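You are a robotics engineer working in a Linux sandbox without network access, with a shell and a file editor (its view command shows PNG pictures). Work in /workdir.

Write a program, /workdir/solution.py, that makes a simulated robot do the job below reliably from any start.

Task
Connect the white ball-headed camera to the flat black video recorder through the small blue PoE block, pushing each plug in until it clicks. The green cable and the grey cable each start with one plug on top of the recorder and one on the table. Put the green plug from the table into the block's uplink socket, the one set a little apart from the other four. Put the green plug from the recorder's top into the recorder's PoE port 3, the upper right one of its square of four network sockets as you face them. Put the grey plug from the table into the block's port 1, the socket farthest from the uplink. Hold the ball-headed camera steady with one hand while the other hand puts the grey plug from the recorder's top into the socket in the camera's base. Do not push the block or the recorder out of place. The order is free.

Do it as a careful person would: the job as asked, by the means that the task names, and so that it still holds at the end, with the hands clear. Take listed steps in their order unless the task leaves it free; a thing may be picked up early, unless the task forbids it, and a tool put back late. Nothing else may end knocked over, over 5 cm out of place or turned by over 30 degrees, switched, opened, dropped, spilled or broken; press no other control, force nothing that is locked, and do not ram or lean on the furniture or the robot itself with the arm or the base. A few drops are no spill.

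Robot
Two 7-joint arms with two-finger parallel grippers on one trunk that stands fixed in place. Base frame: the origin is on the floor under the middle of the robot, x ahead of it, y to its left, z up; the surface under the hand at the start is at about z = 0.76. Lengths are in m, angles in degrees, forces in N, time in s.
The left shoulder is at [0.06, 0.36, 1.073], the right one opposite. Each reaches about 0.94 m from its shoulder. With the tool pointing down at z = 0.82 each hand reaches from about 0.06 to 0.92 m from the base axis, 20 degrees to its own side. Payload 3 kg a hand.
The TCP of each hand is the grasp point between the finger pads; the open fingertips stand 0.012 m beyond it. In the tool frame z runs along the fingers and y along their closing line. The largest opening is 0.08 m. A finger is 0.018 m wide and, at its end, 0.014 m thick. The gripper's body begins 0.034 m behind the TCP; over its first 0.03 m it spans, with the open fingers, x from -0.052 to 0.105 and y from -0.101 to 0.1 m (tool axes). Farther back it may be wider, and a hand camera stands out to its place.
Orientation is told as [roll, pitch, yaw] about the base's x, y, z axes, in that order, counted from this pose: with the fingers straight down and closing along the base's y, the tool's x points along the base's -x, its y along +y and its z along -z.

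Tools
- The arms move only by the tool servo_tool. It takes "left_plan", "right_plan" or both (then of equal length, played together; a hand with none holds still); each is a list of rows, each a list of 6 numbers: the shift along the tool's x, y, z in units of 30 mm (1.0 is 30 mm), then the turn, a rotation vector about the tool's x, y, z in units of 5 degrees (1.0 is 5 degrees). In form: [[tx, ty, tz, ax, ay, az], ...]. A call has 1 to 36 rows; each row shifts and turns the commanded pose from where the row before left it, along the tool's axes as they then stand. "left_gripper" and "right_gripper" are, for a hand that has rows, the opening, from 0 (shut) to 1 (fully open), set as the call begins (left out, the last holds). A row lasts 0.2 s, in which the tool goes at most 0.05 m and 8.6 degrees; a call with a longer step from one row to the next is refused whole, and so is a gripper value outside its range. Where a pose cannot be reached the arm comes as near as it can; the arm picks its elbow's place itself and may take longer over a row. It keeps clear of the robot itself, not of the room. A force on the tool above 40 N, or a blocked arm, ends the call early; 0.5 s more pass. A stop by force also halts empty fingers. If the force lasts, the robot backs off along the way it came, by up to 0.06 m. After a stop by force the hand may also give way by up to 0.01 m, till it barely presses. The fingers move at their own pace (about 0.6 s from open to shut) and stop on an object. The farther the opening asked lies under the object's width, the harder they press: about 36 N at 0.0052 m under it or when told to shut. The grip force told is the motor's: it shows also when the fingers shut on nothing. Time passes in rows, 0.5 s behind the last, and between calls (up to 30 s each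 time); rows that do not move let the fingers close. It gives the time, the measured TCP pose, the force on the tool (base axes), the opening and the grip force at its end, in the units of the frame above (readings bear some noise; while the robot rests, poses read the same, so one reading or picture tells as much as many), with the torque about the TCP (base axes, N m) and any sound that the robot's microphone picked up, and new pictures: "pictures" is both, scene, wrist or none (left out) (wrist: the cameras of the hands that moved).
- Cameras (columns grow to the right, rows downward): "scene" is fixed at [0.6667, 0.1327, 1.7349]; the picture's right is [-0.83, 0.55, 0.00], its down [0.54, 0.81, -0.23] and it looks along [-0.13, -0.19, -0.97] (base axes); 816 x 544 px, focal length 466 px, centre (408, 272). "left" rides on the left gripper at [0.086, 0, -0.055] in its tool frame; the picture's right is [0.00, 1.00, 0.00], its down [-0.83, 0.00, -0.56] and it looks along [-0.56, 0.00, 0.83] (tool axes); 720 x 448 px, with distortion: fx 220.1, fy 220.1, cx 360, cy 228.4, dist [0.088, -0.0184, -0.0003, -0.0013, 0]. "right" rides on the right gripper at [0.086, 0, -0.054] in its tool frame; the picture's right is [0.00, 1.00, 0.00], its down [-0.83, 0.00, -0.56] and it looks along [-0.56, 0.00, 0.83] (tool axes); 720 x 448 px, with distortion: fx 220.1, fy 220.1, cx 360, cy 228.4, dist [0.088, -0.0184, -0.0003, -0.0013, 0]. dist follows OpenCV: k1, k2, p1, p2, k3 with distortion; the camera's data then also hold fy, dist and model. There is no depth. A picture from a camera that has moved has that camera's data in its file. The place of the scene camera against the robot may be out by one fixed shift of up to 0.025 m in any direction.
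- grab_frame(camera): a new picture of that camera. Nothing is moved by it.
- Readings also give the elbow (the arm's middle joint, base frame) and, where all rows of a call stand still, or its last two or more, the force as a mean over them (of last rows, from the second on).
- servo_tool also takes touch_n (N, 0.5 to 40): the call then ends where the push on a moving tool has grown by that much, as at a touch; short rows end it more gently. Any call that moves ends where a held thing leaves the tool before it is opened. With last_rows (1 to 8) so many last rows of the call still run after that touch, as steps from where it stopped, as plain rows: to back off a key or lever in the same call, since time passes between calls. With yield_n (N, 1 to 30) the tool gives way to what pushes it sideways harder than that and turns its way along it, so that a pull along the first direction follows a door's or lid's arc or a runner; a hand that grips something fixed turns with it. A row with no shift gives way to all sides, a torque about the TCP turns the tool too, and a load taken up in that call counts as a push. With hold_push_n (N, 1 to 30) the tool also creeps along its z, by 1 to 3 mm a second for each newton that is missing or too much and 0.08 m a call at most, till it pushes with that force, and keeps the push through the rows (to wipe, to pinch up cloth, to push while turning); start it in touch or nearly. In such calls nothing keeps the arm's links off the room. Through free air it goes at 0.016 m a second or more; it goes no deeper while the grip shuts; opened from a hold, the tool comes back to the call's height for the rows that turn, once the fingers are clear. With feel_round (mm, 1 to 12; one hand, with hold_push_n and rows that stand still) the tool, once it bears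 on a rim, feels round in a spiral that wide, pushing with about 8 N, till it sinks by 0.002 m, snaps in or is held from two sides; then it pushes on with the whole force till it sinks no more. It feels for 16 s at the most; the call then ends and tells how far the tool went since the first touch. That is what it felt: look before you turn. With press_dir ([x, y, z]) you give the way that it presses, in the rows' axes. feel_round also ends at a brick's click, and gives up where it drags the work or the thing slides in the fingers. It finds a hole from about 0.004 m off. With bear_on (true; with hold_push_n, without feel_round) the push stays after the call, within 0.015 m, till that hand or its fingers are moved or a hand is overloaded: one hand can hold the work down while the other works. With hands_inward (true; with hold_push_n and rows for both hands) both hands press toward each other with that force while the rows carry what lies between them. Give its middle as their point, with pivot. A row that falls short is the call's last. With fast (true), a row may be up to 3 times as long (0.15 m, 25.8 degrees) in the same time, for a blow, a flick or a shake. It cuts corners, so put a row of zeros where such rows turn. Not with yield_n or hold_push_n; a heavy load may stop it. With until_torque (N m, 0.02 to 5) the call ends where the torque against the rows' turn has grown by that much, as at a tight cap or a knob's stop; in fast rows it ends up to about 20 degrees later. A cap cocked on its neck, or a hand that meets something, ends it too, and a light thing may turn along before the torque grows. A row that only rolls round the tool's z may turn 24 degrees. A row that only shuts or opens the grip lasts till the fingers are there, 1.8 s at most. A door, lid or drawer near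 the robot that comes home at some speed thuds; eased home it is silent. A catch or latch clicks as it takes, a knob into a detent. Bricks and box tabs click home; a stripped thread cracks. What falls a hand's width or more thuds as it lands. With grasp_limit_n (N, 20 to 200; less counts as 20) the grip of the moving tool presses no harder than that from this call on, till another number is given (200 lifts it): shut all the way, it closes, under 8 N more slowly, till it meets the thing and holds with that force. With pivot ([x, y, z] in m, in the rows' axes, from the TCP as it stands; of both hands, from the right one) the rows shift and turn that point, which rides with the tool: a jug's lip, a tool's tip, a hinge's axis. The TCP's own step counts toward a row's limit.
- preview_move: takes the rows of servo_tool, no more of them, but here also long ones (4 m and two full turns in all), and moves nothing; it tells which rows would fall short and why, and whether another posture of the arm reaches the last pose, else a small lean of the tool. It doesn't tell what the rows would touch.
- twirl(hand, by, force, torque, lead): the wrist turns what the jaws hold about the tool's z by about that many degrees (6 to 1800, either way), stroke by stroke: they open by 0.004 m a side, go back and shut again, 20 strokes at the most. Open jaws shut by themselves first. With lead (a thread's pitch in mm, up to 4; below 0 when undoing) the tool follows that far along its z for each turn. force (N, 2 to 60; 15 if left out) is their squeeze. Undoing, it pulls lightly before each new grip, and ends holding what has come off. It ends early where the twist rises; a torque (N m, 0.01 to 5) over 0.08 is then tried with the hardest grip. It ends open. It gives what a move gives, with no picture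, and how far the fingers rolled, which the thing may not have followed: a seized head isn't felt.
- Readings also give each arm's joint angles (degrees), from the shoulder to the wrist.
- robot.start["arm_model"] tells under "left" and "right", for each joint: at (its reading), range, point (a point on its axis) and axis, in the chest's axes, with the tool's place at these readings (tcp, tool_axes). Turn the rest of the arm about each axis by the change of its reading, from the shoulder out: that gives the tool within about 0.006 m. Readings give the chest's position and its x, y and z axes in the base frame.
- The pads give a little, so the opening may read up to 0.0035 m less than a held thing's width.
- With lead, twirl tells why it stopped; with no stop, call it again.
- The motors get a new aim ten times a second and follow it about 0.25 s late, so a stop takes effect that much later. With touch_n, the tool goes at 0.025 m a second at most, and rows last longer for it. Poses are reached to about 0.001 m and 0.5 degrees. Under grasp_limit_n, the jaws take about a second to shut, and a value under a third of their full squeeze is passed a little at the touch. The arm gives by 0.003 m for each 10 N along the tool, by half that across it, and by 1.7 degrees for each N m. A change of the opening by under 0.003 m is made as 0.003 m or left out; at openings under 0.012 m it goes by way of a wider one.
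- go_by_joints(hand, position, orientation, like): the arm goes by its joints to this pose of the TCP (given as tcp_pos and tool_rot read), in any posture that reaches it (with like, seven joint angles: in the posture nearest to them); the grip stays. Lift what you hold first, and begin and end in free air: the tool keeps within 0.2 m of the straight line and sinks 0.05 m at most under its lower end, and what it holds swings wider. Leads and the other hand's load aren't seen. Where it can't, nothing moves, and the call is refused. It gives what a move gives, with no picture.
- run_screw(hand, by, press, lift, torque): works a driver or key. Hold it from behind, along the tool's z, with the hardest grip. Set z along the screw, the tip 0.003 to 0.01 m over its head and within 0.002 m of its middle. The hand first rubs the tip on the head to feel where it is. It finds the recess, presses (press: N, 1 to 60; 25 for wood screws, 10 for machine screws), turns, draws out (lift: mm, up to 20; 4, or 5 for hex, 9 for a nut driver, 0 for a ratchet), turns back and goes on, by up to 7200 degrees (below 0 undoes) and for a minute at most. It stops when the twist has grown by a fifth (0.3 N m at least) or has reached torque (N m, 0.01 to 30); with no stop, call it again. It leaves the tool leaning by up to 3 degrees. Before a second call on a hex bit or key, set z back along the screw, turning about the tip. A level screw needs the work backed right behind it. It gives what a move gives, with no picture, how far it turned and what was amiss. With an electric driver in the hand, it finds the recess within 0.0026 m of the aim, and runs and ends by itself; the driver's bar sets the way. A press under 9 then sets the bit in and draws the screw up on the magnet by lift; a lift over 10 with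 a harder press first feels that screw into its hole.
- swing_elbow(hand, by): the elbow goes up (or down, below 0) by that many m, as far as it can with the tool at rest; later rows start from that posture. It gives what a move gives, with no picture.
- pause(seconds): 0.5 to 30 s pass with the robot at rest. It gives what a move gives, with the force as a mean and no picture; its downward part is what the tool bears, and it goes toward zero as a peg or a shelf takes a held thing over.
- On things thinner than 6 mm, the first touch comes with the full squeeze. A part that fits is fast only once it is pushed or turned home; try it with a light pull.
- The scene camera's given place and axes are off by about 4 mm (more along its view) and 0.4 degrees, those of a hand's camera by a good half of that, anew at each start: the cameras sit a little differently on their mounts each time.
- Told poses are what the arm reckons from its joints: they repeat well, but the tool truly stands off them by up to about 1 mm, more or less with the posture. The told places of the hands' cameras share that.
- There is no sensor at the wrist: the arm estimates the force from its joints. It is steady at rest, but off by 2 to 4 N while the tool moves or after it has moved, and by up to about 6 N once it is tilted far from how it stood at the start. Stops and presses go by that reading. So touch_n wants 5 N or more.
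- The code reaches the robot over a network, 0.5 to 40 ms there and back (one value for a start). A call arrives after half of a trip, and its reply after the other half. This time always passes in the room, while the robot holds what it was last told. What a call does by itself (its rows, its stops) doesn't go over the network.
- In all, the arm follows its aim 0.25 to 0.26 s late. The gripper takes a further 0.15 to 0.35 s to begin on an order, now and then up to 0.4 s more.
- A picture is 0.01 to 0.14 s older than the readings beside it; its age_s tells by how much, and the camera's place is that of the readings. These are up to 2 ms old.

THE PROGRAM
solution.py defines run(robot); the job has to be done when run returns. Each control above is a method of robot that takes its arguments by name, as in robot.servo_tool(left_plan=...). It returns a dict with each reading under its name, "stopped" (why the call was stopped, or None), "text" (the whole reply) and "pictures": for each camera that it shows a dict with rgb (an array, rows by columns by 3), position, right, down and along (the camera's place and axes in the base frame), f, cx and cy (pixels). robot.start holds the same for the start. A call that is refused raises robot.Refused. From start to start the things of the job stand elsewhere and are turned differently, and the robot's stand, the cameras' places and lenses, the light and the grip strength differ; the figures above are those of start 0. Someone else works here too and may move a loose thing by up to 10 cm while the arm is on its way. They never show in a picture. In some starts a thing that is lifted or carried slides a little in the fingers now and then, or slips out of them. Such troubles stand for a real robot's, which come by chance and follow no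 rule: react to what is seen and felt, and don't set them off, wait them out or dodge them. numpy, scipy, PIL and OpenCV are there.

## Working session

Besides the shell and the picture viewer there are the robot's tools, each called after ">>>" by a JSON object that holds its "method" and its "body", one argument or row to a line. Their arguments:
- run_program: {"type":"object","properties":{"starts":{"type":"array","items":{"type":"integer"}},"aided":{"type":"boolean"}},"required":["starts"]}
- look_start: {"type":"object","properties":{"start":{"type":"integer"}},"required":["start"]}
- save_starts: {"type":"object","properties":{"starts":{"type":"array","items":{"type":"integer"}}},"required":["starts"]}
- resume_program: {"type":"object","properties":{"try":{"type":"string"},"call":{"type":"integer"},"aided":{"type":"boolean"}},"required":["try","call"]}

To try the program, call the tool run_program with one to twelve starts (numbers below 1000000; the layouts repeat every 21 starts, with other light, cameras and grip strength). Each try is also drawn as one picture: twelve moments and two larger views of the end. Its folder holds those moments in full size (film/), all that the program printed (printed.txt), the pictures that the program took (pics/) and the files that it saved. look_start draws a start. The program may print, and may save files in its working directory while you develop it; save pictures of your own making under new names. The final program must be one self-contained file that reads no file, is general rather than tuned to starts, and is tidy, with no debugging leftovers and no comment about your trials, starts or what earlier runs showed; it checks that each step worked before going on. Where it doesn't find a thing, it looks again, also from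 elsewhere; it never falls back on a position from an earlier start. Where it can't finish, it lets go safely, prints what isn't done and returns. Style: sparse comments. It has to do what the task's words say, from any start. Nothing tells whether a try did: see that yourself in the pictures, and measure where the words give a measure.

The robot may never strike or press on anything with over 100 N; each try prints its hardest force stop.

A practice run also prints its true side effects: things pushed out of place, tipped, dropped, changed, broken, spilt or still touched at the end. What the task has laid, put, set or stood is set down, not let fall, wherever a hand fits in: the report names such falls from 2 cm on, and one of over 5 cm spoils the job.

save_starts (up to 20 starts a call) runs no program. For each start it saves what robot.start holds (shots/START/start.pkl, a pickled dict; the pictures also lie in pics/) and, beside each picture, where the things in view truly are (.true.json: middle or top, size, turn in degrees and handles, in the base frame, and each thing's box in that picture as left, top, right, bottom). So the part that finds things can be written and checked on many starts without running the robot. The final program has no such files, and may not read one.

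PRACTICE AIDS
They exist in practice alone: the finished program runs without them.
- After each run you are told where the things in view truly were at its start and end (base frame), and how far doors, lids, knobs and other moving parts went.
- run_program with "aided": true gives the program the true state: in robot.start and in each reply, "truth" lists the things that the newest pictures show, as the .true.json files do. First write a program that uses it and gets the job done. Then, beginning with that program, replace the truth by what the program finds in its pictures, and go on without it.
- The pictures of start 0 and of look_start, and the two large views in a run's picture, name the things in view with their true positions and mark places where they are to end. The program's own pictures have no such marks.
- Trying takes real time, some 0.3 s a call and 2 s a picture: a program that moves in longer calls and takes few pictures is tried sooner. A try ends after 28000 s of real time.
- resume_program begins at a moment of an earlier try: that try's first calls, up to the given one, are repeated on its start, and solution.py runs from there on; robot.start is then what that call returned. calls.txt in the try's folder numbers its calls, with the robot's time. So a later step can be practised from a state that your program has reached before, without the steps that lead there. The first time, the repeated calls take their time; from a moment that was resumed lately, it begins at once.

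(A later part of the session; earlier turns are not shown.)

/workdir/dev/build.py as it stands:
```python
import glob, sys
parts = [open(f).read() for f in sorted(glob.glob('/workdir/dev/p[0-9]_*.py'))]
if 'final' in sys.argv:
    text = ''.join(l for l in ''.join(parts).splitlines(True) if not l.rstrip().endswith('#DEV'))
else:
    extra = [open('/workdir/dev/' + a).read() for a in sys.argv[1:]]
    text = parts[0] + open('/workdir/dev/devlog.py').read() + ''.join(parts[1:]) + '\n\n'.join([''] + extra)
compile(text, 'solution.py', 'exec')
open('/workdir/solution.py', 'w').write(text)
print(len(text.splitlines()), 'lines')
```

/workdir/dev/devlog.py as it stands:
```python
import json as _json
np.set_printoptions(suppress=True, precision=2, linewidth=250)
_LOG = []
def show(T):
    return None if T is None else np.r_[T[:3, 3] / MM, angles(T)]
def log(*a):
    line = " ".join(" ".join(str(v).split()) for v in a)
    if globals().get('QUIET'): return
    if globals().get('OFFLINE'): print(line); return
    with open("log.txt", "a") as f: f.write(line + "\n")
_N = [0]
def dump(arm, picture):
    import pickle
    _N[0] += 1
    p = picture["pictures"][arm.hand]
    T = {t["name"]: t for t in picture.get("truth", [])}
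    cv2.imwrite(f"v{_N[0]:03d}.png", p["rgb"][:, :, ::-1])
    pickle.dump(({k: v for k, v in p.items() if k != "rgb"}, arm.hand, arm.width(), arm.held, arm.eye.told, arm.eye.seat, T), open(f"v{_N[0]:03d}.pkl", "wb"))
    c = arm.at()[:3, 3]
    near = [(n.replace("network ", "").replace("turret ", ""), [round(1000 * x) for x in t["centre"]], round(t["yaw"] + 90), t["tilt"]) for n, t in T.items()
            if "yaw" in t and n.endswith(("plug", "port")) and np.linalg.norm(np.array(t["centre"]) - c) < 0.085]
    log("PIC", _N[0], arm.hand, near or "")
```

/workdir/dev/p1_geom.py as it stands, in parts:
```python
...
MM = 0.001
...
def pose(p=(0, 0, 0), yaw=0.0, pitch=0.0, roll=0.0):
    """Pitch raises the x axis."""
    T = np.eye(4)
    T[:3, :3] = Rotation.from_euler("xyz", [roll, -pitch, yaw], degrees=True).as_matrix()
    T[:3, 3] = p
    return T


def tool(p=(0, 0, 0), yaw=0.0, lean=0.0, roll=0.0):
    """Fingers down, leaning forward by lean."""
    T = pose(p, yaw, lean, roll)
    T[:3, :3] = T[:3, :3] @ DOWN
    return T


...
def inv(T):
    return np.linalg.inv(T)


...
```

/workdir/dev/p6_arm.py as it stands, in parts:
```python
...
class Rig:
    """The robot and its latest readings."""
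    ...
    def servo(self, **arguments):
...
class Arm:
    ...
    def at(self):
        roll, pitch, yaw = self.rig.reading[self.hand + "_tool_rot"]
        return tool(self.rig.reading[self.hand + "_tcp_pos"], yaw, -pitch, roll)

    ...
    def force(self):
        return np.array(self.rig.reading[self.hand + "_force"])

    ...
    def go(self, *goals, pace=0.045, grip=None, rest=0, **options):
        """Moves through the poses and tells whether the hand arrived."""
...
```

```bash
cd /workdir; cut -c1-260 runs/008_start14/log.txt | head -150
```

```text
go left 2.6 [ 620. 210. 1000. 0. -8. 0.] err [-0.2 -0.1 -0.3] F [-0.9 -0.1 -0.1] 0.08   
go right 4.9 [ 620. -210. 1000. 0. -8. 0.] err [ 0. 0.4 -0.4] F [ 0.3 -0.7 -0.6] 0.08   
PIC 1 left 
PIC 2 right 
find PoE block [875.41 251.95 758.37 0.1 0. 0. ] 0.86
find recorder [ 807.98 -273.42 759.61 34.65 -0. -0. ] 0.55
find camera [620.25 19.44 759.93 0.14 0. 0. ] 0.87
plug grey [690.28 289.46 765.29 -1.2 0. -0. ] 0.83
plug green [721.29 179.74 764.31 -0.21 -0. 0. ] 0.84
plug green [ 762.3 -473.12 764.94 -55.53 0. -0. ] 0.69
plug grey [ 703.55 -610.54 765.08 179.19 0. 0. ] 0.61
plug grey [ 724.21 -611.32 764.89 2.84 -0. -0. ] 0.66
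plug green [ 721.15 -416.94 764.84 -9.15 -0. 0. ] 0.57
plug grey [ 634.69 288.81 764.99 -176.8 0. 0. ] 0.58
plug grey [ 529.03 550.53 764.99 -179.72 0. 0. ] 0.57
plug green [ 677.65 -390.85 765.05 125.28 -0. 0. ] 0.53
plug grey [695.93 550.88 764.98 -1.93 0. 0. ] 0.57
plug green [ 697.29 -408.54 764.91 -31.78 0. -0. ] 0.52
plug green [930.01 -95.58 764.87 -50.73 -0. -0. ] 0.66
plug grey [706.35 583.81 764.92 96.48 -0. 0. ] 0.53
plug grey [ 668.5 -180.79 812.3 -0.29 -0. -0. ] 0.75
plug green [ 690.99 -306.53 811.91 34.4 0. 0. ] 0.83
plug green [ 724.61 -378.73 811.95 -145.44 0. -0. ] 0.57
connect the green plug from the table in the block's uplink left 14
go right 14.3 [ 450. -420. 1000. 0. -0. 0.] err [0.2 0.5 0. ] F [-0.5 0. -0.6] 0.08   
go left 17.8 [714.15 179.76 824.93 -0.21 14. 0. ] err [ 0.15 -0.06 0.47] F [-1.2 0.1 -0.5] 0.04   
PIC 3 left [('second green plug', [720, 180, 765], 0, 91)]
pick [721.46 180.57 765.16 0.12 -0. 0. ] 0.82 green
go left 19.1 [714.33 180.56 789.79 0.12 14. 0. ] err [-0.13 -0.06 0.21] F [-1.3 0.7 0.3] 0.032   
go left 20.9 [714.33 180.56 775.79 0.12 14. 0. ] err [0.37 0.04 0.71] F [-0.8 0.2 1.2] 0.032   
go left 22.6 [714.33 180.56 775.79 0.12 14. 0. ] err [0.37 0.24 0.51] F [-0.9 -1.7 0.5] 0.0125   
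PIC 4 left [('second green plug', [720, 180, 765], 0, 91)]
held [-0.02 -0.1 0.03 -0.03 0.07 0. ] nose [-0.02 -0.11 0.06] 0.81 0.81 1.0
go left 25.1 [775.88 208.88 807.77 0.12 13.93 0. ] err [0.02 0.02 0.23] F [-1.7 -0.1 -1.3] 0.0125   
go left 26.6 [780.93 178.89 807.77 0.12 13.93 0. ] err [0.07 0.01 0.43] F [-1.5 0.7 -1.2] 0.0125   
PIC 5 left [('second green plug', [787, 178, 797], 0, 91), ('poe block uplink port', [843, 209, 774], 0, 90), ('first blue plug', [825, 150, 765], 180, 90)]
held [-0.02 -0.01 -0.01 -0.01 -0.12 0. ] nose [-0.02 -0.02 -0.05] 0.8 0.81 1.0
go left 28.7 [780.83 238.9 807.76 0.13 14.05 -0. ] err [ 0.27 -0.3 0.44] F [0.2 0.6 0.1] 0.0125   
PIC 6 left [('second green plug', [786, 238, 797], 0, 91), ('poe block uplink port', [843, 209, 774], 0, 90)]
held [ 0.01 0.01 -0.06 0. -0.13 -0. ] nose [ 0.01 0.01 -0.11] 0.68 0.69 1.0
track PoE block [834.23 209.25 774.28 -0.17 -0.02 0.01] 0.93 2
go left 31.6 [790.6 209.48 784.33 -0.14 14.16 0.01] err [ 0.2 -0.48 0.17] F [-0.6 0.7 0. ] 0.0125   
PIC 7 left [('second green plug', [796, 208, 773], -1, 91), ('poe block uplink port', [843, 209, 774], 0, 90), ('first blue plug', [825, 150, 765], 180, 90)]
held [-0.04 -0. 0.09 -0.01 0.3 0. ] nose [-0.04 -0.01 0.21] 0.81 0.82 1.0
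track PoE block [833.95 209.15 774.44 -0.38 -0.03 -0.1 ] 0.93 3
off 14 [ 0.65 -0.75 -0.16]
go left 33.2 [797.42 209.51 784.43 -0.31 13.84 -0.1 ] err [-0.42 -0.51 0.07] F [-0.6 -0.3 0. ] 0.0125   
PIC 8 left [('second green plug', [803, 208, 773], -1, 91), ('poe block uplink port', [843, 209, 774], 0, 90), ('first blue plug', [825, 150, 765], 180, 90)]
held [-0.04 -0. 0.03 -0.01 -0.07 0. ] nose [-0.04 -0.01 0. ] 0.8 0.82 1.0
track PoE block [834.16 209.21 774.37 -0.3 -0.03 -0.1 ] 0.92 4
off 7 [-0.58 -0.78 0.06]
go left 34.5 [801.66 209.5 784.32 -0.22 13.91 -0.1 ] err [-0.36 -0.9 -0.02] F [-0.9 1.1 0.2] 0.0125   
PIC 9 left [('second green plug', [807, 208, 773], -1, 91), ('poe block uplink port', [843, 209, 774], 0, 90), ('first blue plug', [825, 150, 765], 180, 90)]
held [-0.04 0.03 0.02 -0.01 -0.09 0. ] nose [-0.04 0.03 -0.01] 0.81 0.83 1.0
track PoE block [834.25 209.27 774.37 -0.25 -0.04 -0.11] 0.92 5
off 3 [-0.32 -1.07 0.14]
go left 35.8 [801.78 209.5 784.29 -0.17 14. -0.11] err [ 0.22 -0.3 0.11] F [-0.7 -0.2 0.1] 0.0125   
PIC 10 left [('second green plug', [808, 208, 773], -1, 91), ('poe block uplink port', [843, 209, 774], 0, 90), ('first blue plug', [825, 150, 765], 180, 90)]
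held [-0.04 0.01 0.03 -0.01 -0.06 0. ] nose [-0.04 0. 0. ] 0.81 0.83 1.0
track PoE block [834.31 209.3 774.36 -0.21 -0.05 -0.11] 0.92 6
off 3 [ 0.17 -0.56 0.02]
go left 37.1 [801.86 209.5 784.25 -0.12 14.05 -0.11] err [ 0.14 -0.3 0.15] F [-0.7 -0.1 0.1] 0.0125   
PIC 11 left [('second green plug', [808, 208, 773], -1, 91), ('poe block uplink port', [843, 209, 774], 0, 90), ('first blue plug', [825, 150, 765], 180, 90)]
held [-0.04 0.02 0.04 -0. -0.03 0. ] nose [-0.04 0.02 0.03] 0.81 0.82 1.0
track PoE block [834.38 209.32 774.33 -0.17 -0.06 -0.11] 0.92 7
off 3 [ 0.16 -0.57 0.08]
go left 39.1 [807.98 209.46 784.17 -0.08 14.07 -0.11] err [-0.18 -0.16 -0.17] F [-2.5 -1. 0.1] 0.0125   
PIC 12 left [('second green plug', [813, 208, 773], -1, 91), ('poe block uplink port', [843, 209, 774], 0, 90), ('first blue plug', [825, 150, 765], 180, 90)]
held [-0.04 -0.01 0.03 -0.01 -0.06 0. ] nose [-0.04 -0.02 0.01] 0.8 0.82 1.0
track PoE block [834.34 208.89 774.24 -0.06 -0.09 -0.16] 0.93 1
moved [-0.04 -0.42 -0.09 0.11 -0.03 -0.05]
go left 40.7 [812.01 209.46 784.13 -0.07 14.13 -0.11] err [ 0.29 -0.16 -0.03] F [-1.9 -0.3 -0.7] 0.0125   
go left 41.9 [815.01 209.46 784.13 -0.07 14.13 -0.11] err [-0.31 -0.46 -0.43] F [-1.3 -0.4 0.3] 0.0125   
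go left 42.8 [817.01 209.45 784.12 -0.07 14.13 -0.11] err [ 0.19 -0.75 0.08] F [-1.5 -0.7 -1.6] 0.0125   
go left 43.6 [818.01 209.45 784.12 -0.07 14.13 -0.11] err [-0.31 -0.95 -0.32] F [-2.4 -0.9 -1.8] 0.0125   
go left 44.3 [819.01 209.44 784.12 -0.07 14.13 -0.11] err [ 0.39 -0.64 0.28] F [-1.1 -0.3 -0.6] 0.0125   
go left 45.1 [820.01 209.44 784.12 -0.07 14.13 -0.11] err [-0.31 -0.24 -0.12] F [-1.5 -1. 0.1] 0.0125   
go left 45.8 [821.01 209.44 784.12 -0.07 14.13 -0.11] err [ 0.19 -0.44 0.28] F [-1.6 -1.8 -0.3] 0.0125   
go left 46.6 [822.01 209.43 784.12 -0.07 14.13 -0.11] err [ 0.29 -0.73 -0.12] F [-2.3 -2.1 -0.8] 0.0125   
go left 48.1 [797.01 209.51 784.15 -0.07 14.13 -0.11] err [ 0.19 -0.51 1.15] F [-0.6 -1. -0.5] 0.0125   
go left 49.9 [779.98 179.11 809.19 0.05 14.11 -0.16] err [ 0.02 -0.41 0.51] F [-0.7 -0.1 -0.4] 0.0125   
PIC 13 left [('second green plug', [786, 178, 798], 0, 91), ('poe block uplink port', [837, 208, 774], -2, 90), ('first blue plug', [825, 150, 765], 180, 90)]
held [-0.02 -0.01 -0.02 -0. -0.13 0. ] nose [-0.02 -0.01 -0.07] 0.79 0.81 1.0
go left 51.9 [780.04 239.11 809.03 0.06 14.23 -0.16] err [-0.14 -0.71 0.77] F [-0.1 0.3 0. ] 0.0125   
PIC 14 left [('second green plug', [786, 238, 799], 0, 91), ('poe block uplink port', [837, 208, 774], -2, 90)]
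held [ 0.01 0. -0.05 -0. -0.18 0. ] nose [ 0.01 0. -0.12] 0.7 0.7 0.8
track PoE block [829.74 209.05 774.08 -1.55 -0.14 0.03] 0.93 2
go left 54.8 [786.34 210.28 784. -1.48 14.36 0.03] err [ 0.46 -0.78 1.2 ] F [-0.5 0. -0.7] 0.0125   
PIC 15 left [('second green plug', [792, 209, 774], -2, 92), ('poe block uplink port', [837, 208, 774], -2, 90), ('first blue plug', [825, 150, 765], 180, 90)]
held [-0.04 -0.03 0.09 -0.02 0.29 0. ] nose [-0.04 -0.04 0.2 ] 0.82 0.82 1.0
track PoE block [829.89 209.1 773.98 -1.49 -0.21 0.05] 0.93 3
off 14 [ 0.29 -1. 1.12]
go left 56.4 [793.6 210.13 783.87 -1.41 14. 0.05] err [ 0.5 -0.93 0.53] F [-1.8 -0.6 -0.5] 0.0125   
PIC 16 left [('second green plug', [800, 208, 773], -2, 91), ('poe block uplink port', [837, 208, 774], -2, 90), ('first blue plug', [825, 150, 765], 180, 90)]
held [-0.04 0.01 0.03 -0.01 -0.05 0. ] nose [-0.04 0.01 0.01] 0.81 0.82 1.0
track PoE block [829.82 209.14 774.03 -1.49 -0.31 0.05] 0.92 4
off 7 [ 0.62 -0.79 0.43]
go left 57.7 [797.57 210.05 783.92 -1.4 13.96 0.05] err [-0.07 -1.25 0.78] F [-1.4 -0.6 -0.1] 0.0125   
PIC 17 left [('second green plug', [803, 208, 773], -2, 91), ('poe block uplink port', [837, 208, 774], -2, 90), ('first blue plug', [825, 150, 765], 180, 90)]
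held [-0.04 0.03 0.02 -0. -0.12 0. ] nose [-0.04 0.03 -0.02] 0.81 0.82 1.0
track PoE block [829.72 209.17 774.12 -1.51 -0.41 0.02] 0.93 5
off 3 [ 0.1 -1.02 0.66]
go left 59.0 [797.51 210.07 784.03 -1.41 13.97 0.02] err [-0.01 -1.37 0.67] F [-1.4 -0.6 -0.1] 0.0125   
PIC 18 left [('second green plug', [803, 208, 773], -2, 91), ('poe block uplink port', [837, 208, 774], -2, 90), ('first blue plug', [825, 150, 765], 180, 90)]
held [-0.04 0.03 0.04 -0. -0.01 0. ] nose [-0.04 0.03 0.04] 0.81 0.83 1.0
track PoE block [829.46 209.21 774.27 -1.63 -0.54 -0.06] 0.92 6
off 3 [ 0.32 -1.04 0.54]
go left 60.4 [797.31 210.16 784.22 -1.51 13.86 -0.06] err [ 0.19 -1.46 0.48] F [-1.4 -0.6 0. ] 0.0125   
PIC 19 left [('second green plug', [803, 208, 773], -2, 91), ('poe block uplink port', [837, 208, 774], -2, 90), ('first blue plug', [825, 150, 765], 180, 90)]
held [-0.04 0. 0.03 -0.01 -0.06 0. ] nose [-0.04 -0. 0. ] 0.81 0.83 1.0
track PoE block [829.28 209.25 774.34 -1.68 -0.64 -0.09] 0.9 7
off 3 [ 0.45 -1.08 0.47]
go left 62.4 [803.18 210.05 784.24 -1.55 13.82 -0.09] err [-0.48 -0.85 0.26] F [-2.3 -0.1 -2.2] 0.0125   
PIC 20 left [('second green plug', [808, 208, 773], -2, 91), ('poe block uplink port', [838, 208, 774], -1, 90), ('first blue plug', [825, 150, 765], 180, 90)]
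held [-0.04 0.01 0.01 -0. -0.14 0. ] nose [-0.04 0.01 -0.04] 0.79 0.81 1.0
track PoE block [830.2 208.75 774.41 -1.29 -0.65 -0.06] 0.93 1
moved [ 0.93 -0.47 0.08 0.4 -0.01 0.02]
go left 64.1 [807.19 209.92 784.17 -1.54 13.97 -0.09] err [-0.69 -1.12 0.33] F [-3.9 -1.1 -0.6] 0.0125   
go left 65.2 [810.19 209.83 784.14 -1.54 13.97 -0.09] err [ 0.21 -0.83 0.06] F [-1.9 -2. -1.3] 0.0125   
go left 66.2 [812.19 209.78 784.11 -1.54 13.97 -0.09] err [ 0.71 -1.08 -0.21] F [-1.7 -1.3 -1. ] 0.0125   
go left 66.9 [813.19 209.75 784.1 -1.54 13.97 -0.09] err [ 0.11 -1.05 -0. ] F [-2.5 -1.4 -2.5] 0.0125   
go left 67.7 [814.19 209.72 784.09 -1.54 13.97 -0.09] err [ 0.41 -1.02 -0.59] F [ 0.2 -1.1 -2.1] 0.0125   
go left 68.4 [815.19 209.69 784.08 -1.54 13.97 -0.09] err [ 0.91 -1.49 0.22] F [-0.6 -0.3 -2.4] 0.0125   
go left 69.2 [816.19 209.66 784.07 -1.54 13.97 -0.09] err [ 0.41 -1.36 -0.27] F [-2.1 -1.3 -1.7] 0.0125   
go left 69.9 [817.19 209.63 784.06 -1.54 13.97 -0.09] err [ 0.81 -1.03 0.24] F [-2.6 -1. -1.4] 0.0125   
go left 71.7 [792.2 210.36 784.34 -1.54 13.97 -0.09] err [ 0.7 -0.96 0.96] F [-0.7 -0.7 -0.7] 0.0125   
go left 73.4 [775.73 180.02 809.63 -1.15 13.96 -0.06] err [ 0.57 -0.82 0.47] F [-0.9 2. 0. ] 0.0125   
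PIC 21 left [('second green plug', [782, 178, 799], -2, 91), ('poe block uplink port', [838, 208, 774], -1, 90), ('first blue plug', [825, 150, 765], 180, 90)]
held [-0.01 -0.07 -0.02 -0.02 -0.05 0. ] nose [-0.01 -0.07 -0.04] 0.79 0.81 1.0
go left 75.5 [777.07 240.06 809.58 -1.13 14. -0.06] err [ 1.13 -1.06 0.72] F [-1.2 -0.2 -0.6] 0.0125   
PIC 22 left [('second green plug', [784, 238, 799], -2, 91), ('poe block uplink port', [838, 208, 774], -1, 90)]
held [ 0.01 0.04 -0.06 0.01 -0.16 0. ] nose [ 0.01 0.05 -0.13] 0.68 0.7 0.9
track PoE block [830.72 209.54 774.01 -1.25 -0.67 -0. ] 0.95 2
go left 78.5 [787.6 210.52 784.15 -1.12 14.14 -0. ] err [ 0.4 -0.82 0.25] F [-2.4 0.8 -0.1] 0.0125   
PIC 23 left [('second green plug', [794, 208, 773], -2, 91), ('poe block uplink port', [838, 208, 774], -1, 90), ('first blue plug', [825, 150, 765], 180, 90)]
held [-0.03 0. 0.08 -0.01 0.29 0. ] nose [-0.03 0. 0.19] 0.83 0.83 1.0
track PoE block [830.56 209.47 774.05 -1.29 -0.7 0.02] 0.94 3
off 14 [ 0.7 -1.32 0.32]
go left 80.0 [794.53 210.31 784.08 -1.16 13.82 0.02] err [ 0.97 -0.81 0.02] F [-0.6 1.3 0. ] 0.0125   
PIC 24 left [('second green plug', [801, 208, 773], -2, 91), ('poe block uplink port', [838, 208, 774], -1, 90), ('first blue plug', [825, 150, 765], 180, 90)]
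held [-0.04 0.01 0.03 -0.01 -0.02 0. ] nose [-0.04 0.01 0.02] 0.82 0.83 1.0
track PoE block [830.75 209.57 773.98 -1.2 -0.74 0.02] 0.93 4
off 7 [ 0.86 -1.04 0.03]
go left 81.4 [798.75 210.25 783.96 -1.06 13.8 0.02] err [ 0.65 -0.45 0.34] F [-1.3 -0.2 -0.2] 0.0125   
PIC 25 left [('second green plug', [805, 209, 773], -2, 91), ('poe block uplink port', [838, 208, 774], -1, 90), ('first blue plug', [825, 150, 765], 180, 90)]
held [-0.04 0.01 0.03 -0.01 -0.03 0. ] nose [-0.04 0.01 0.02] 0.81 0.83 1.0
track PoE block [830.64 209.52 774.02 -1.2 -0.79 0.03] 0.93 5
off 3 [ 0.54 -0.8 0.31]
go left 82.7 [798.69 210.19 783.99 -1.05 13.78 0.03] err [ 0.71 -0.29 0.21] F [-1.4 -0.3 -0.2] 0.0125   
PIC 26 left [('second green plug', [805, 209, 773], -2, 91), ('poe block uplink port', [838, 208, 774], -1, 90), ('first blue plug', [825, 150, 765], 180, 90)]
```

```bash
cd /workdir; cut -c1-230 runs/008_start14/log.txt | sed -n '150,420p' | grep -v '^held' | cut -c1-200 | awk 'NR<200' | grep -E 'connect|moved|click|snap|^off 3|PIC|pick|hold' | cut -c1-170; head -c 1500 runs/008_start14/calls.txt; ls runs/008_start14 | head -20
```

```text
PIC 26 left [('second green plug', [805, 209, 773], -2, 91), ('poe block uplink port', [838, 208, 774], -1, 90), ('first blue plug', [825, 150, 765], 180, 90)]
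off 3 [ 0.43 -0.78 0.18]
PIC 27 left [('second green plug', [805, 209, 773], -2, 91), ('poe block uplink port', [838, 208, 774], -1, 90), ('first blue plug', [825, 150, 765], 180, 90)]
off 3 [ 0.41 -0.78 0.2 ]
PIC 28 left [('second green plug', [811, 209, 772], -1, 91), ('poe block uplink port', [838, 208, 774], -1, 90), ('first blue plug', [825, 150, 765], 180, 90)]
moved [-0.43 -0.35 0.22 -0.17 0. -0.1 ]
go left 89.7 [813.69 209.82 783.75 -1.03 14.08 0.02] err [ 1.11 -0.22 0.15] F [-3.2 1.2 1.2] 0.0125  snap 
click 12
PIC 29 left [('second green plug', [820, 208, 773], -1, 91), ('poe block uplink port', [838, 208, 774], -1, 91), ('first blue plug', [825, 150, 765], 180, 90)]
connect the grey plug from the table in the block's port 1 left 14
PIC 30 left [('second grey plug', [690, 290, 765], 0, 89)]
pick [689.08 290.68 765.61 -0.07 0. -0. ] 0.86 grey
PIC 31 left [('second grey plug', [690, 289, 765], 0, 89)]
PIC 32 left [('second green plug', [821, 209, 773], -1, 90), ('second grey plug', [786, 269, 798], -1, 89), ('first poe block port', [840, 298, 774], -1, 90)]
PIC 33 left [('second grey plug', [787, 329, 798], -1, 89), ('first poe block port', [840, 298, 774], -1, 90)]
PIC 34 left [('second grey plug', [797, 298, 774], -1, 89), ('first poe block port', [840, 298, 774], -1, 90)]
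PIC 35 left [('second grey plug', [804, 298, 773], -1, 89), ('first poe block port', [840, 298, 774], -1, 90)]
PIC 36 left [('second grey plug', [808, 298, 773], -1, 89), ('first poe block port', [840, 298, 774], -1, 90)]
off 3 [ 0.81 -0.97 0.06]
PIC 37 left [('second grey plug', [808, 298, 773], -1, 89), ('first poe block port', [840, 298, 774], -1, 90)]
off 3 [ 0.84 -0.95 0.06]
PIC 38 left [('second grey plug', [808, 298, 773], -1, 89), ('first poe block port', [840, 298, 774], -1, 90)]
off 3 [ 0.89 -0.95 0.05]
PIC 39 left [('second grey plug', [813, 298, 773], -1, 89), ('first poe block port', [843, 299, 774], -3, 90)]
moved [ 3.36 1.03 0.09 -1.72 -0. -0. ]
PIC 40 left [('second green plug', [821, 210, 773], -3, 90), ('second grey plug', [788, 271, 799], -3, 89), ('first poe block port', [844, 299, 774], -3, 90)]
PIC 41 left [('second grey plug', [792, 331, 799], -3, 89), ('first poe block port', [844, 299, 774], -3, 90)]
PIC 42 left [('second grey plug', [801, 300, 773], -3, 89), ('first poe block port', [844, 299, 774], -3, 90)]
PIC 43 left [('second grey plug', [808, 300, 773], -4, 89), ('first poe block port', [844, 299, 774], -3, 90)]
PIC 44 left [('second grey plug', [812, 300, 773], -4, 89), ('first poe block port', [844, 299, 774], -3, 90)]
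off 3 [ 0.96 -0.84 -0.74]
PIC 45 left [('second grey plug', [812, 300, 773], -4, 89), ('first poe block port', [844, 299, 774], -3, 90)]
off 3 [ 0.99 -0.82 -0.61]
PIC 46 left [('second grey plug', [812, 300, 773], -4, 89), ('first poe block port', [844, 299, 774], -3, 90)]
off 3 [ 1.03 -0.83 -0.66]
PIC 47 left [('second grey plug', [818, 299, 772], -3, 89), ('first poe block port', [848, 300, 774], -5, 90)]
moved [ 4.09 1.5 0.12 -2.02 -0.01 0.03]
PIC 48 left [('second green plug', [822, 212, 773], -5, 90), ('second grey plug', [792, 274, 798], -5, 89), ('first poe block port', [848, 300, 774], -5, 90)]
PIC 49 left [('second grey plug', [798, 334, 798], -5, 89), ('first poe block port', [848, 300, 774], -5, 90)]
PIC 50 left [('second grey plug', [805, 302, 773], -5, 89), ('first poe block port', [848, 300, 774], -5, 90)]
PIC 51 left [('second grey plug', [812, 302, 773], -5, 89), ('first poe block port', [848, 300, 774], -5, 90)]
PIC 52 left [('second grey plug', [815, 302, 773], -5, 89), ('first poe block port', [848, 300, 774], -5, 90)]
off 3 [ 0.87 -1.03 -0.43]
PIC 53 left [('second grey plug', [815, 302, 773], -5, 89), ('first poe block port', [848, 300, 774], -5, 90)]
off 3 [ 0.76 -1.02 -0.38]
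PIC 54 left [('second grey plug', [815, 302, 773], -5, 89), ('first poe block port', [848, 300, 774], -5, 90)]
off 3 [ 0.92 -1.04 -0.29]
PIC 55 left [('second grey plug', [821, 301, 772], -5, 89), ('first poe block port', [851, 301, 774], -7, 90)]
moved [ 3.69 1.41 -0.08 -1.93 -0.01 -0.05]
connect the green plug from the recorder in its port 3 right 14
PIC 56 right [('first green plug', [691, -306, 813], 36, 94)]
pick [ 692.53 -305.31 811.61 35.16 0. 0. ] 0.79 green
PIC 57 right [('first green plug', [691, -306, 813], 36, 94)]
PIC 58 right [('first green plug', [594, -301, 816], 35, 93), ('third poe port', [625, -244, 791], 35, 90)]
PIC 59 right [('first green plug', [559, -252, 816], 35, 93), ('third poe port', [625, -244, 791], 35, 90)]
PIC 60 right [('first green plug', [586, -270, 791], 34, 92), ('third poe port', [625, -244, 791], 35, 90)]
PIC 61 right [('first green plug', [593, -266, 790], 33, 92), ('third poe port', [625, -244, 791], 35, 90)]
PIC 62 right [('first green plug', [595, -264, 791], 33, 92), ('third poe port', [625, -244, 791], 35, 90)]
off 3 [ 0.61 0.37 -0.07]
PIC 63 right [('first green plug', [595, -264, 791], 33, 92), ('third poe port', [625, -244, 791], 35, 90)]
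off 3 [ 0.63 0.38 -0.1 ]
PIC 64 right [('first green plug', [595, -264, 791], 33, 92), ('third poe port', [625, -244, 791], 35, 90)]
off 3 [ 0.6 0.39 -0.09]
PIC 65 right [('first green plug', [600, -261, 791], 33, 92), ('third poe port', [625, -244, 791], 35, 90)]
moved [ 0. 0. 0. 0. -0. 0.]
go right 192.8 [ 605.86 -257.95 800.6 32.67 12.53 0.32] err [ 0.94 0.85 -0.4 ] F [-3. -0.7 -4.3] 0.0125  snap 
click 15
PIC 66 right [('first green plug', [610, -254, 790], 34, 91), ('third poe port', [625, -244, 791], 35, 90)]
connect the grey plug from the recorder in the camera right 20
PIC 67 right [('first grey plug', [670, -180, 812], 0, 89)]
pick [ 668.74 -180.01 811.48 -0.25 -0. -0. ] 0.83 grey
PIC 68 right [('first grey plug', [670, -178, 812], 1, 89)]
PIC 69 left 
hold [620.59 20.91 760.74 0.14 0. 0. ] 0.97
PIC 70 right [('first grey plug', [511, -8, 797], 1, 90), ('camera port', [566, 20, 771], 0, 90)]
1 2.6 s servo_tool
2 4.9 s servo_tool
3 5.0 s grab_frame
4 5.0 s grab_frame
5 14.3 s servo_tool
6 17.8 s servo_tool
7 17.8 s grab_frame
8 19.1 s servo_tool
9 20.9 s servo_tool
10 22.6 s servo_tool
11 22.7 s grab_frame
12 25.1 s servo_tool
13 26.6 s servo_tool
14 26.7 s grab_frame
15 28.7 s servo_tool
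16 28.8 s grab_frame
17 31.6 s servo_tool
18 31.7 s grab_frame
19 33.2 s servo_tool
20 33.2 s grab_frame
21 34.5 s servo_tool
22 34.5 s grab_frame
23 35.8 s servo_tool
24 35.8 s grab_frame
25 37.1 s servo_tool
26 37.2 s grab_frame
27 39.1 s servo_tool
28 39.1 s grab_frame
29 40.7 s servo_tool
30 41.9 s servo_tool
31 42.8 s servo_tool
32 43.6 s servo_tool
33 44.3 s servo_tool
34 45.1 s servo_tool
35 45.8 s servo_tool
36 46.6 s servo_tool
37 48.1 s servo_tool
38 49.9 s servo_tool
39 49.9 s grab_frame
40 51.9 s servo_tool
41 52.0 s grab_frame
42 54.8 s servo_tool
43 54.9 s grab_frame
44 56.4 s servo_tool
45 56.4 s grab_frame
46 57.7 s servo_tool
47 57.7 s grab_frame
48 59.0 s servo_tool
49 59.1 s grab_frame
50 60.4 s servo_tool
51 60.4 s grab_frame
52 62.4 s servo_tool
53 62.4 s grab_frame
54 64.1 s servo_tool
55 65.2 s servo_tool
56 66.2 s servo_tool
57 66.9 s servo_tool
58 67.7 s servo_tool
59 68.4 s servo_tool
60 69.2 s servo_tool
61 69.9 s servo_tool
62 71.7 s servo_tool
63 73.4 s servo_tool
64 73.4 s grab_frame
65 75.5 s servo_tool
66 75.5 s grab_frame
67 78.5 s servo_tool
68 78.6 s grab_frame
69 80.0 s servo_tool
70 80.1 s grab_frame
71 81.4 s servo_tool
72 81.4 s grab_frame
7calls.txt
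film
film.png
log.txt
pics
printed.txt
solution.py
v001.pkl
v001.png
v002.pkl
v002.png
v003.pkl
v003.png
v004.pkl
v004.png
v005.pkl
v005.png
v006.pkl
v006.png
v007.pkl
```

```bash
cd /workdir; cat dev/e5.py | head -120; grep -n "snap" -B12 runs/007_start17/*.txt | cut -c1-220 | head -70
```

```text
KNOWN = {}
def look(b, cam, name, plug=None):
    T = truth(b.snap(cam, name)); KNOWN.update(T)
    t = T.get(plug)
    if t:
        A = b.at(cam)
        print('  REL', name, np.round(1000 * A[:3, :3].T @ (np.array(t['centre']) - A[:3, 3]), 1), t['yaw'], t['tilt'], b.last[cam + '_width'])

def frame(n):
    t = KNOWN[n]
    return pose(t['centre'], rot(EZ, t['yaw'] + 90))

def grip_pose(lean):
    a = np.radians(lean)
    return tool([-0.0065, 0, 0.012 * np.cos(a) + 0.009 * np.sin(a) - 0.004], 0, lean)

def carry(b, h, tag, plug, port, lean):
    G = grip_pose(lean)
    P = frame(plug)
    b.go(h, P @ tool([0.0, 0, 0.08], 0, 0), grip=1)
    look(b, h, tag + '0', plug)
    P = frame(plug)
    b.go(h, P @ tool([0.02, 0, 0.035], 0, 0))
    look(b, h, tag + '1', plug)
    P = frame(plug)
    b.go(h, up(P @ G, 0.015), P @ G, step=0.02, grip=0.4)
    look(b, h, tag + '2', plug)
    b.go(h, grip=0.0, still=4)
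    look(b, h, tag + '3', plug)
    S = shift(frame(port), -0.018, 0, -0.001)
    hi = max(P[2, 3], S[2, 3]) + 0.03
    b.go(h, up(P @ G, hi - P[2, 3]), up(shift(S, -0.05) @ G, hi - S[2, 3]), step=0.02)
    look(b, h, tag + '4', plug)
    S = shift(frame(port), -0.018, 0, -0.001)
    b.go(h, shift(S, -0.025, 0, 0.022) @ G, step=0.02)
    look(b, h, tag + '5', plug)
    b.go(h, shift(S, -0.035) @ G, step=0.02)
    look(b, h, tag + '6', plug)
    b.go(h, shift(S, -0.016) @ G, step=0.01)
    look(b, h, tag + '7', plug)
    b.go(h, shift(S, -0.05) @ G, up(shift(S, -0.05) @ G, hi - S[2, 3]), up(P @ G, hi - P[2, 3]), up(P @ G, 0.003), step=0.03)
    look(b, h, tag + '8', plug)
    b.go(h, grip=0.3, still=3)
    b.go(h, up(b.aim[h], 0.08))

def run(robot):
    b = Bot(robot)
    KNOWN.update(truth(robot.start))
    b.go('left', tool([0.62, 0.22, 1.0], 0, -8))
    b.go('right', tool([0.62, -0.2, 1.0], 0, -8))
    look(b, 'left', 's0'); look(b, 'right', 's1'); look(b, 'scene', 's2')
    far = KNOWN['poe block uplink port']['centre'][0] > 0.92
    S = frame('poe block uplink port')
    b.go('left', S @ tool([-0.06, 0.045, 0.06], 0, 25 if far else 10))
    look(b, 'left', 's3')
    carry(b, 'left', 'b', 'second grey network plug', 'first poe block port', 30 if far else 15)
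    b.go('left', tool([0.55, 0.3, 1.0]))
    if 'third poe port' not in KNOWN:
        b.go('right', frame('first green network plug') @ tool([-0.1, 0.09, 0.08])); look(b, 'right', 'x')
    b.go('right', frame('third poe port') @ tool([-0.05, 0.0, 0.07], 0, 10), grip=1)
    look(b, 'right', 's4')
    carry(b, 'right', 'c', 'first green network plug', 'third poe port', 12)
    C = frame('turret camera')
    b.go('right', tool(C[:3, 3] + [0, -0.1, 0.15]), tool(C[:3, 3] + [0.07, 0, 0.15]), grip=1)
    look(b, 'right', 's5')
    if abs(KNOWN['turret camera']['yaw'] + 90) < 30:
        carry(b, 'right', 'd', 'first grey network plug', 'turret camera network port', 18)
```

```bash
cd /workdir; cat > dev/x1.py <<'EOF'
def run(robot):
    global QUIET
    rig = Rig(robot); arm = Arm(rig, 'left')
    rng = np.random.default_rng(1)
    P = tool((0.80, 0.21, 0.86), 0, 14)
    def err(tag):
        global QUIET
        QUIET = False
        D = inv(arm.aim) @ arm.at()
        cam = ''
        log(tag, (arm.at() - arm.aim)[:3, 3] / MM, Rotation.from_matrix(D[:3, :3]).as_rotvec(degrees=True), arm.force())
        QUIET = True
    QUIET = True
    def raw(path, **kw):
        poses = [arm.aim] + path
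        steps = [inv(A) @ B for A, B in zip(poses, poses[1:])]
        rows = [np.r_[S[:3, 3] / 0.03, Rotation.from_matrix(S[:3, :3]).as_rotvec(degrees=True) / 5].tolist() for S in steps]
        rig.servo(left_plan=rows, **kw); arm.aim = path[-1]
    def off(T, v): return pose(np.array(v) * MM) @ T
    arm.go(P, rest=2); err('first')
    for i in range(3):
        raw([P] * 5); err('rest')
    for i in range(10):
        raw([off(P, rng.uniform(-3, 3, 3))]); err('plain')
    for i in range(10):
        T = off(P, rng.uniform(-3, 3, 3)); raw([T, T, T, T, T]); err('plainrest')
    for i in range(10):
        T = off(P, rng.uniform(-3, 3, 3))
        raw([off(T, a * np.array([np.cos(k * 2.0), np.sin(k * 2.0), np.cos(k * 2.0 + 1)])) for k, a in enumerate(np.linspace(2, 0, 14))]); err('dither')
    raw([P]); err('P')
    for k in list(range(1, 11)) + list(range(9, -11, -1)):
        raw([off(P, (0, 0.2 * k, 0))]); err(f'ystep {k}')
    for i in range(5):
        raw([off(P, (-8, 0, 0))] * 2); raw([off(P, (-8 + k, 0, 0)) for k in range(1, 9)]); err('approach')
    for i in range(5):
        raw([off(P, (-8, 0, 0))] * 2); raw([off(P, (-8 + k, 0, 0)) for k in range(1, 9)], touch_n=15); err('approach touch')
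    for i in range(4):
        arm.go(off(P, (-25, -30, 25)), pace=0.02, rest=2); arm.go(off(P, (-25, 30, 25)), pace=0.02, rest=2); arm.go(P, pace=0.008, rest=2); err('tour')
    for k in range(1, 16):
        raw([off(P, (k * 1.0, 0, 0))], touch_n=15); err(f'xstep touch {k}')
    arm.go(P, pace=0.008, rest=2); err('back')
    for k in range(1, 16):
        raw([off(P, (k * 1.0, 0, 0))]); err(f'xstep {k}')
    arm.go(P, pace=0.008, rest=2); err('back')
    print(rig.reading['text'])
EOF
python3 dev/build.py x1.py
```

```text
969 lines
```

>>> {"method": "run_program", "body": {
  "starts": [14],
  "aided": true
}}

```text
start 14: the program ran to its end; ended at 171 s after 129 calls; force stops 0; side effects: none; picture: runs/009_start14/film.png
truly, at the start (base frame, m): second green network plug middle [0.72, 0.18, 0.765], turned -90.0 degrees; poe block uplink port middle [0.843, 0.209, 0.774], turned -90.0 degrees; first green network plug middle [0.692, -0.306, 0.813], turned -55.0 degrees; second grey network plug middle [0.69, 0.29, 0.765], turned -90.0 degrees; first poe block port middle [0.843, 0.299, 0.774], turned -90.0 degrees; turret camera middle [0.61, 0.02, 0.776], turned -90.0 degrees; first grey network plug middle [0.67, -0.18, 0.812], turned -90.0 degrees; turret camera network port middle [0.566, 0.02, 0.771], turned -90.0 degrees; recorder poe adapter lead middle [0.541, 0.367, 0.765]; first grey network plug latch middle [0.683, -0.18, 0.816], turned to -0.0 degrees (shut 0.0, open 8.0); camera adapter lead middle [0.59, 0.373, 0.771]; first green network plug latch middle [0.702, -0.298, 0.818], turned to -0.0 degrees (shut 0.0, open 8.0); turret camera head middle [0.617, 0.02, 0.817], turned to -0.0 degrees (shut 0.0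, open 60.0); recorder poe power plug middle [0.5, 0.41, 0.765], turned 180.0 degrees; second grey network plug latch middle [0.704, 0.29, 0.77], turned to -0.0 degrees (shut 0.0, open 8.0); camera power plug middle [0.67, 0.39, 0.765], turned 180.0 degrees
truly, at the end (base frame, m): second green network plug middle [0.72, 0.18, 0.765], turned -90.0 degrees; poe block uplink port middle [0.843, 0.209, 0.774], turned -90.0 degrees; first green network plug middle [0.692, -0.306, 0.813], turned -55.0 degrees; second grey network plug middle [0.69, 0.29, 0.765], turned -90.0 degrees; first poe block port middle [0.843, 0.299, 0.774], turned -90.0 degrees; turret camera middle [0.61, 0.02, 0.776], turned -90.0 degrees; first grey network plug middle [0.67, -0.18, 0.812], turned -90.0 degrees; turret camera network port middle [0.566, 0.02, 0.771], turned -90.0 degrees; first blue network plug latch middle [0.811, 0.15, 0.77], turned to -0.0 degrees (shut 0.0, open 8.0); first blue network plug middle [0.825, 0.15, 0.765], turned 90.0 degrees; second green network plug latch middle [0.733, 0.18, 0.77], turned to -0.0 degrees (shut 0.0, open 8.0); standalone poe block middle [0.874, 0.252, 0.775], turned -90.0 degrees; second grey network plug latch middle [0.704, 0.29, 0.77], turned to -0.0 degrees (shut 0.0, open 8.0); poe block power plug middle [0.89, 0.325, 0.776], turned 180.0 degrees; second blue network plug latch middle [0.811, 0.07, 0.77], turned to -0.0 degrees (shut 0.0, open 8.0); second blue network plug middle [0.825, 0.07, 0.765], turned 90.0 degrees
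truly, parts that move: first grey network plug latch turns from 0 (shut) to 8 (open) degrees: -0 at the start, -0 to -0 on the way, -0 at the end; first green network plug latch turns from 0 (shut) to 8 (open) degrees: -0 at the start, -0 to -0 on the way, -0 at the end; turret camera head turns from 0 (shut) to 60 (open) degrees: -0 at the start, -0 to -0 on the way, -0 at the end; second grey network plug latch turns from 0 (shut) to 8 (open) degrees: -0 at the start, -0 to -0 on the way, -0 at the end; first blue network plug latch turns from 0 (shut) to 8 (open) degrees: -0 at the start, -0 to -0 on the way, -0 at the end; second green network plug latch turns from 0 (shut) to 8 (open) degrees: -0 at the start, -0 to -0 on the way, -0 at the end; second blue network plug latch turns from 0 (shut) to 8 (open) degrees: -0 at the start, -0 to -0 on the way, -0 at the end
t: 171.1
left_tcp_pos: [0.8008, 0.2127, 0.8632]
left_tool_rot: [-0.1, -13.9, 0.0]
left_force: [-0.8, -0.4, -0.8]
left_mean force: [-0.77, -0.42, -0.7]
left_moment: [0.21, -0.06, 0.14]
left_width: 0.08
left_grasp_force: 0.1
left_joint angles: [9.9, 44.7, 1.9, 87.4, -6.9, 34.5, 16.3]
left_elbow: [0.3361, 0.309, 1.2401]
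right_tcp_pos: [0.5615, -0.2183, 1.1215]
right_tool_rot: [0.0, 0.0, -0.1]
right_force: [-1.0, -0.2, -0.5]
right_mean force: [-1.07, -0.16, -0.47]
right_moment: [0.12, 0.06, 0.06]
right_width: 0.08
right_grasp_force: 0.1
right_joint angles: [9.8, -6.5, 5.7, 118.5, 0.7, 67.9, 15.3]
right_elbow: [0.1039, -0.3439, 1.3961]
left joints allow a turn about the tool's z of: [250.0, -130.0]
chest position: [-0.0, -0.0001, 1.073]
chest axes: [[1.0, 0.0, 0.0], [0.0, 1.0, 0.0], [0.0, 0.0, 1.0]]
```

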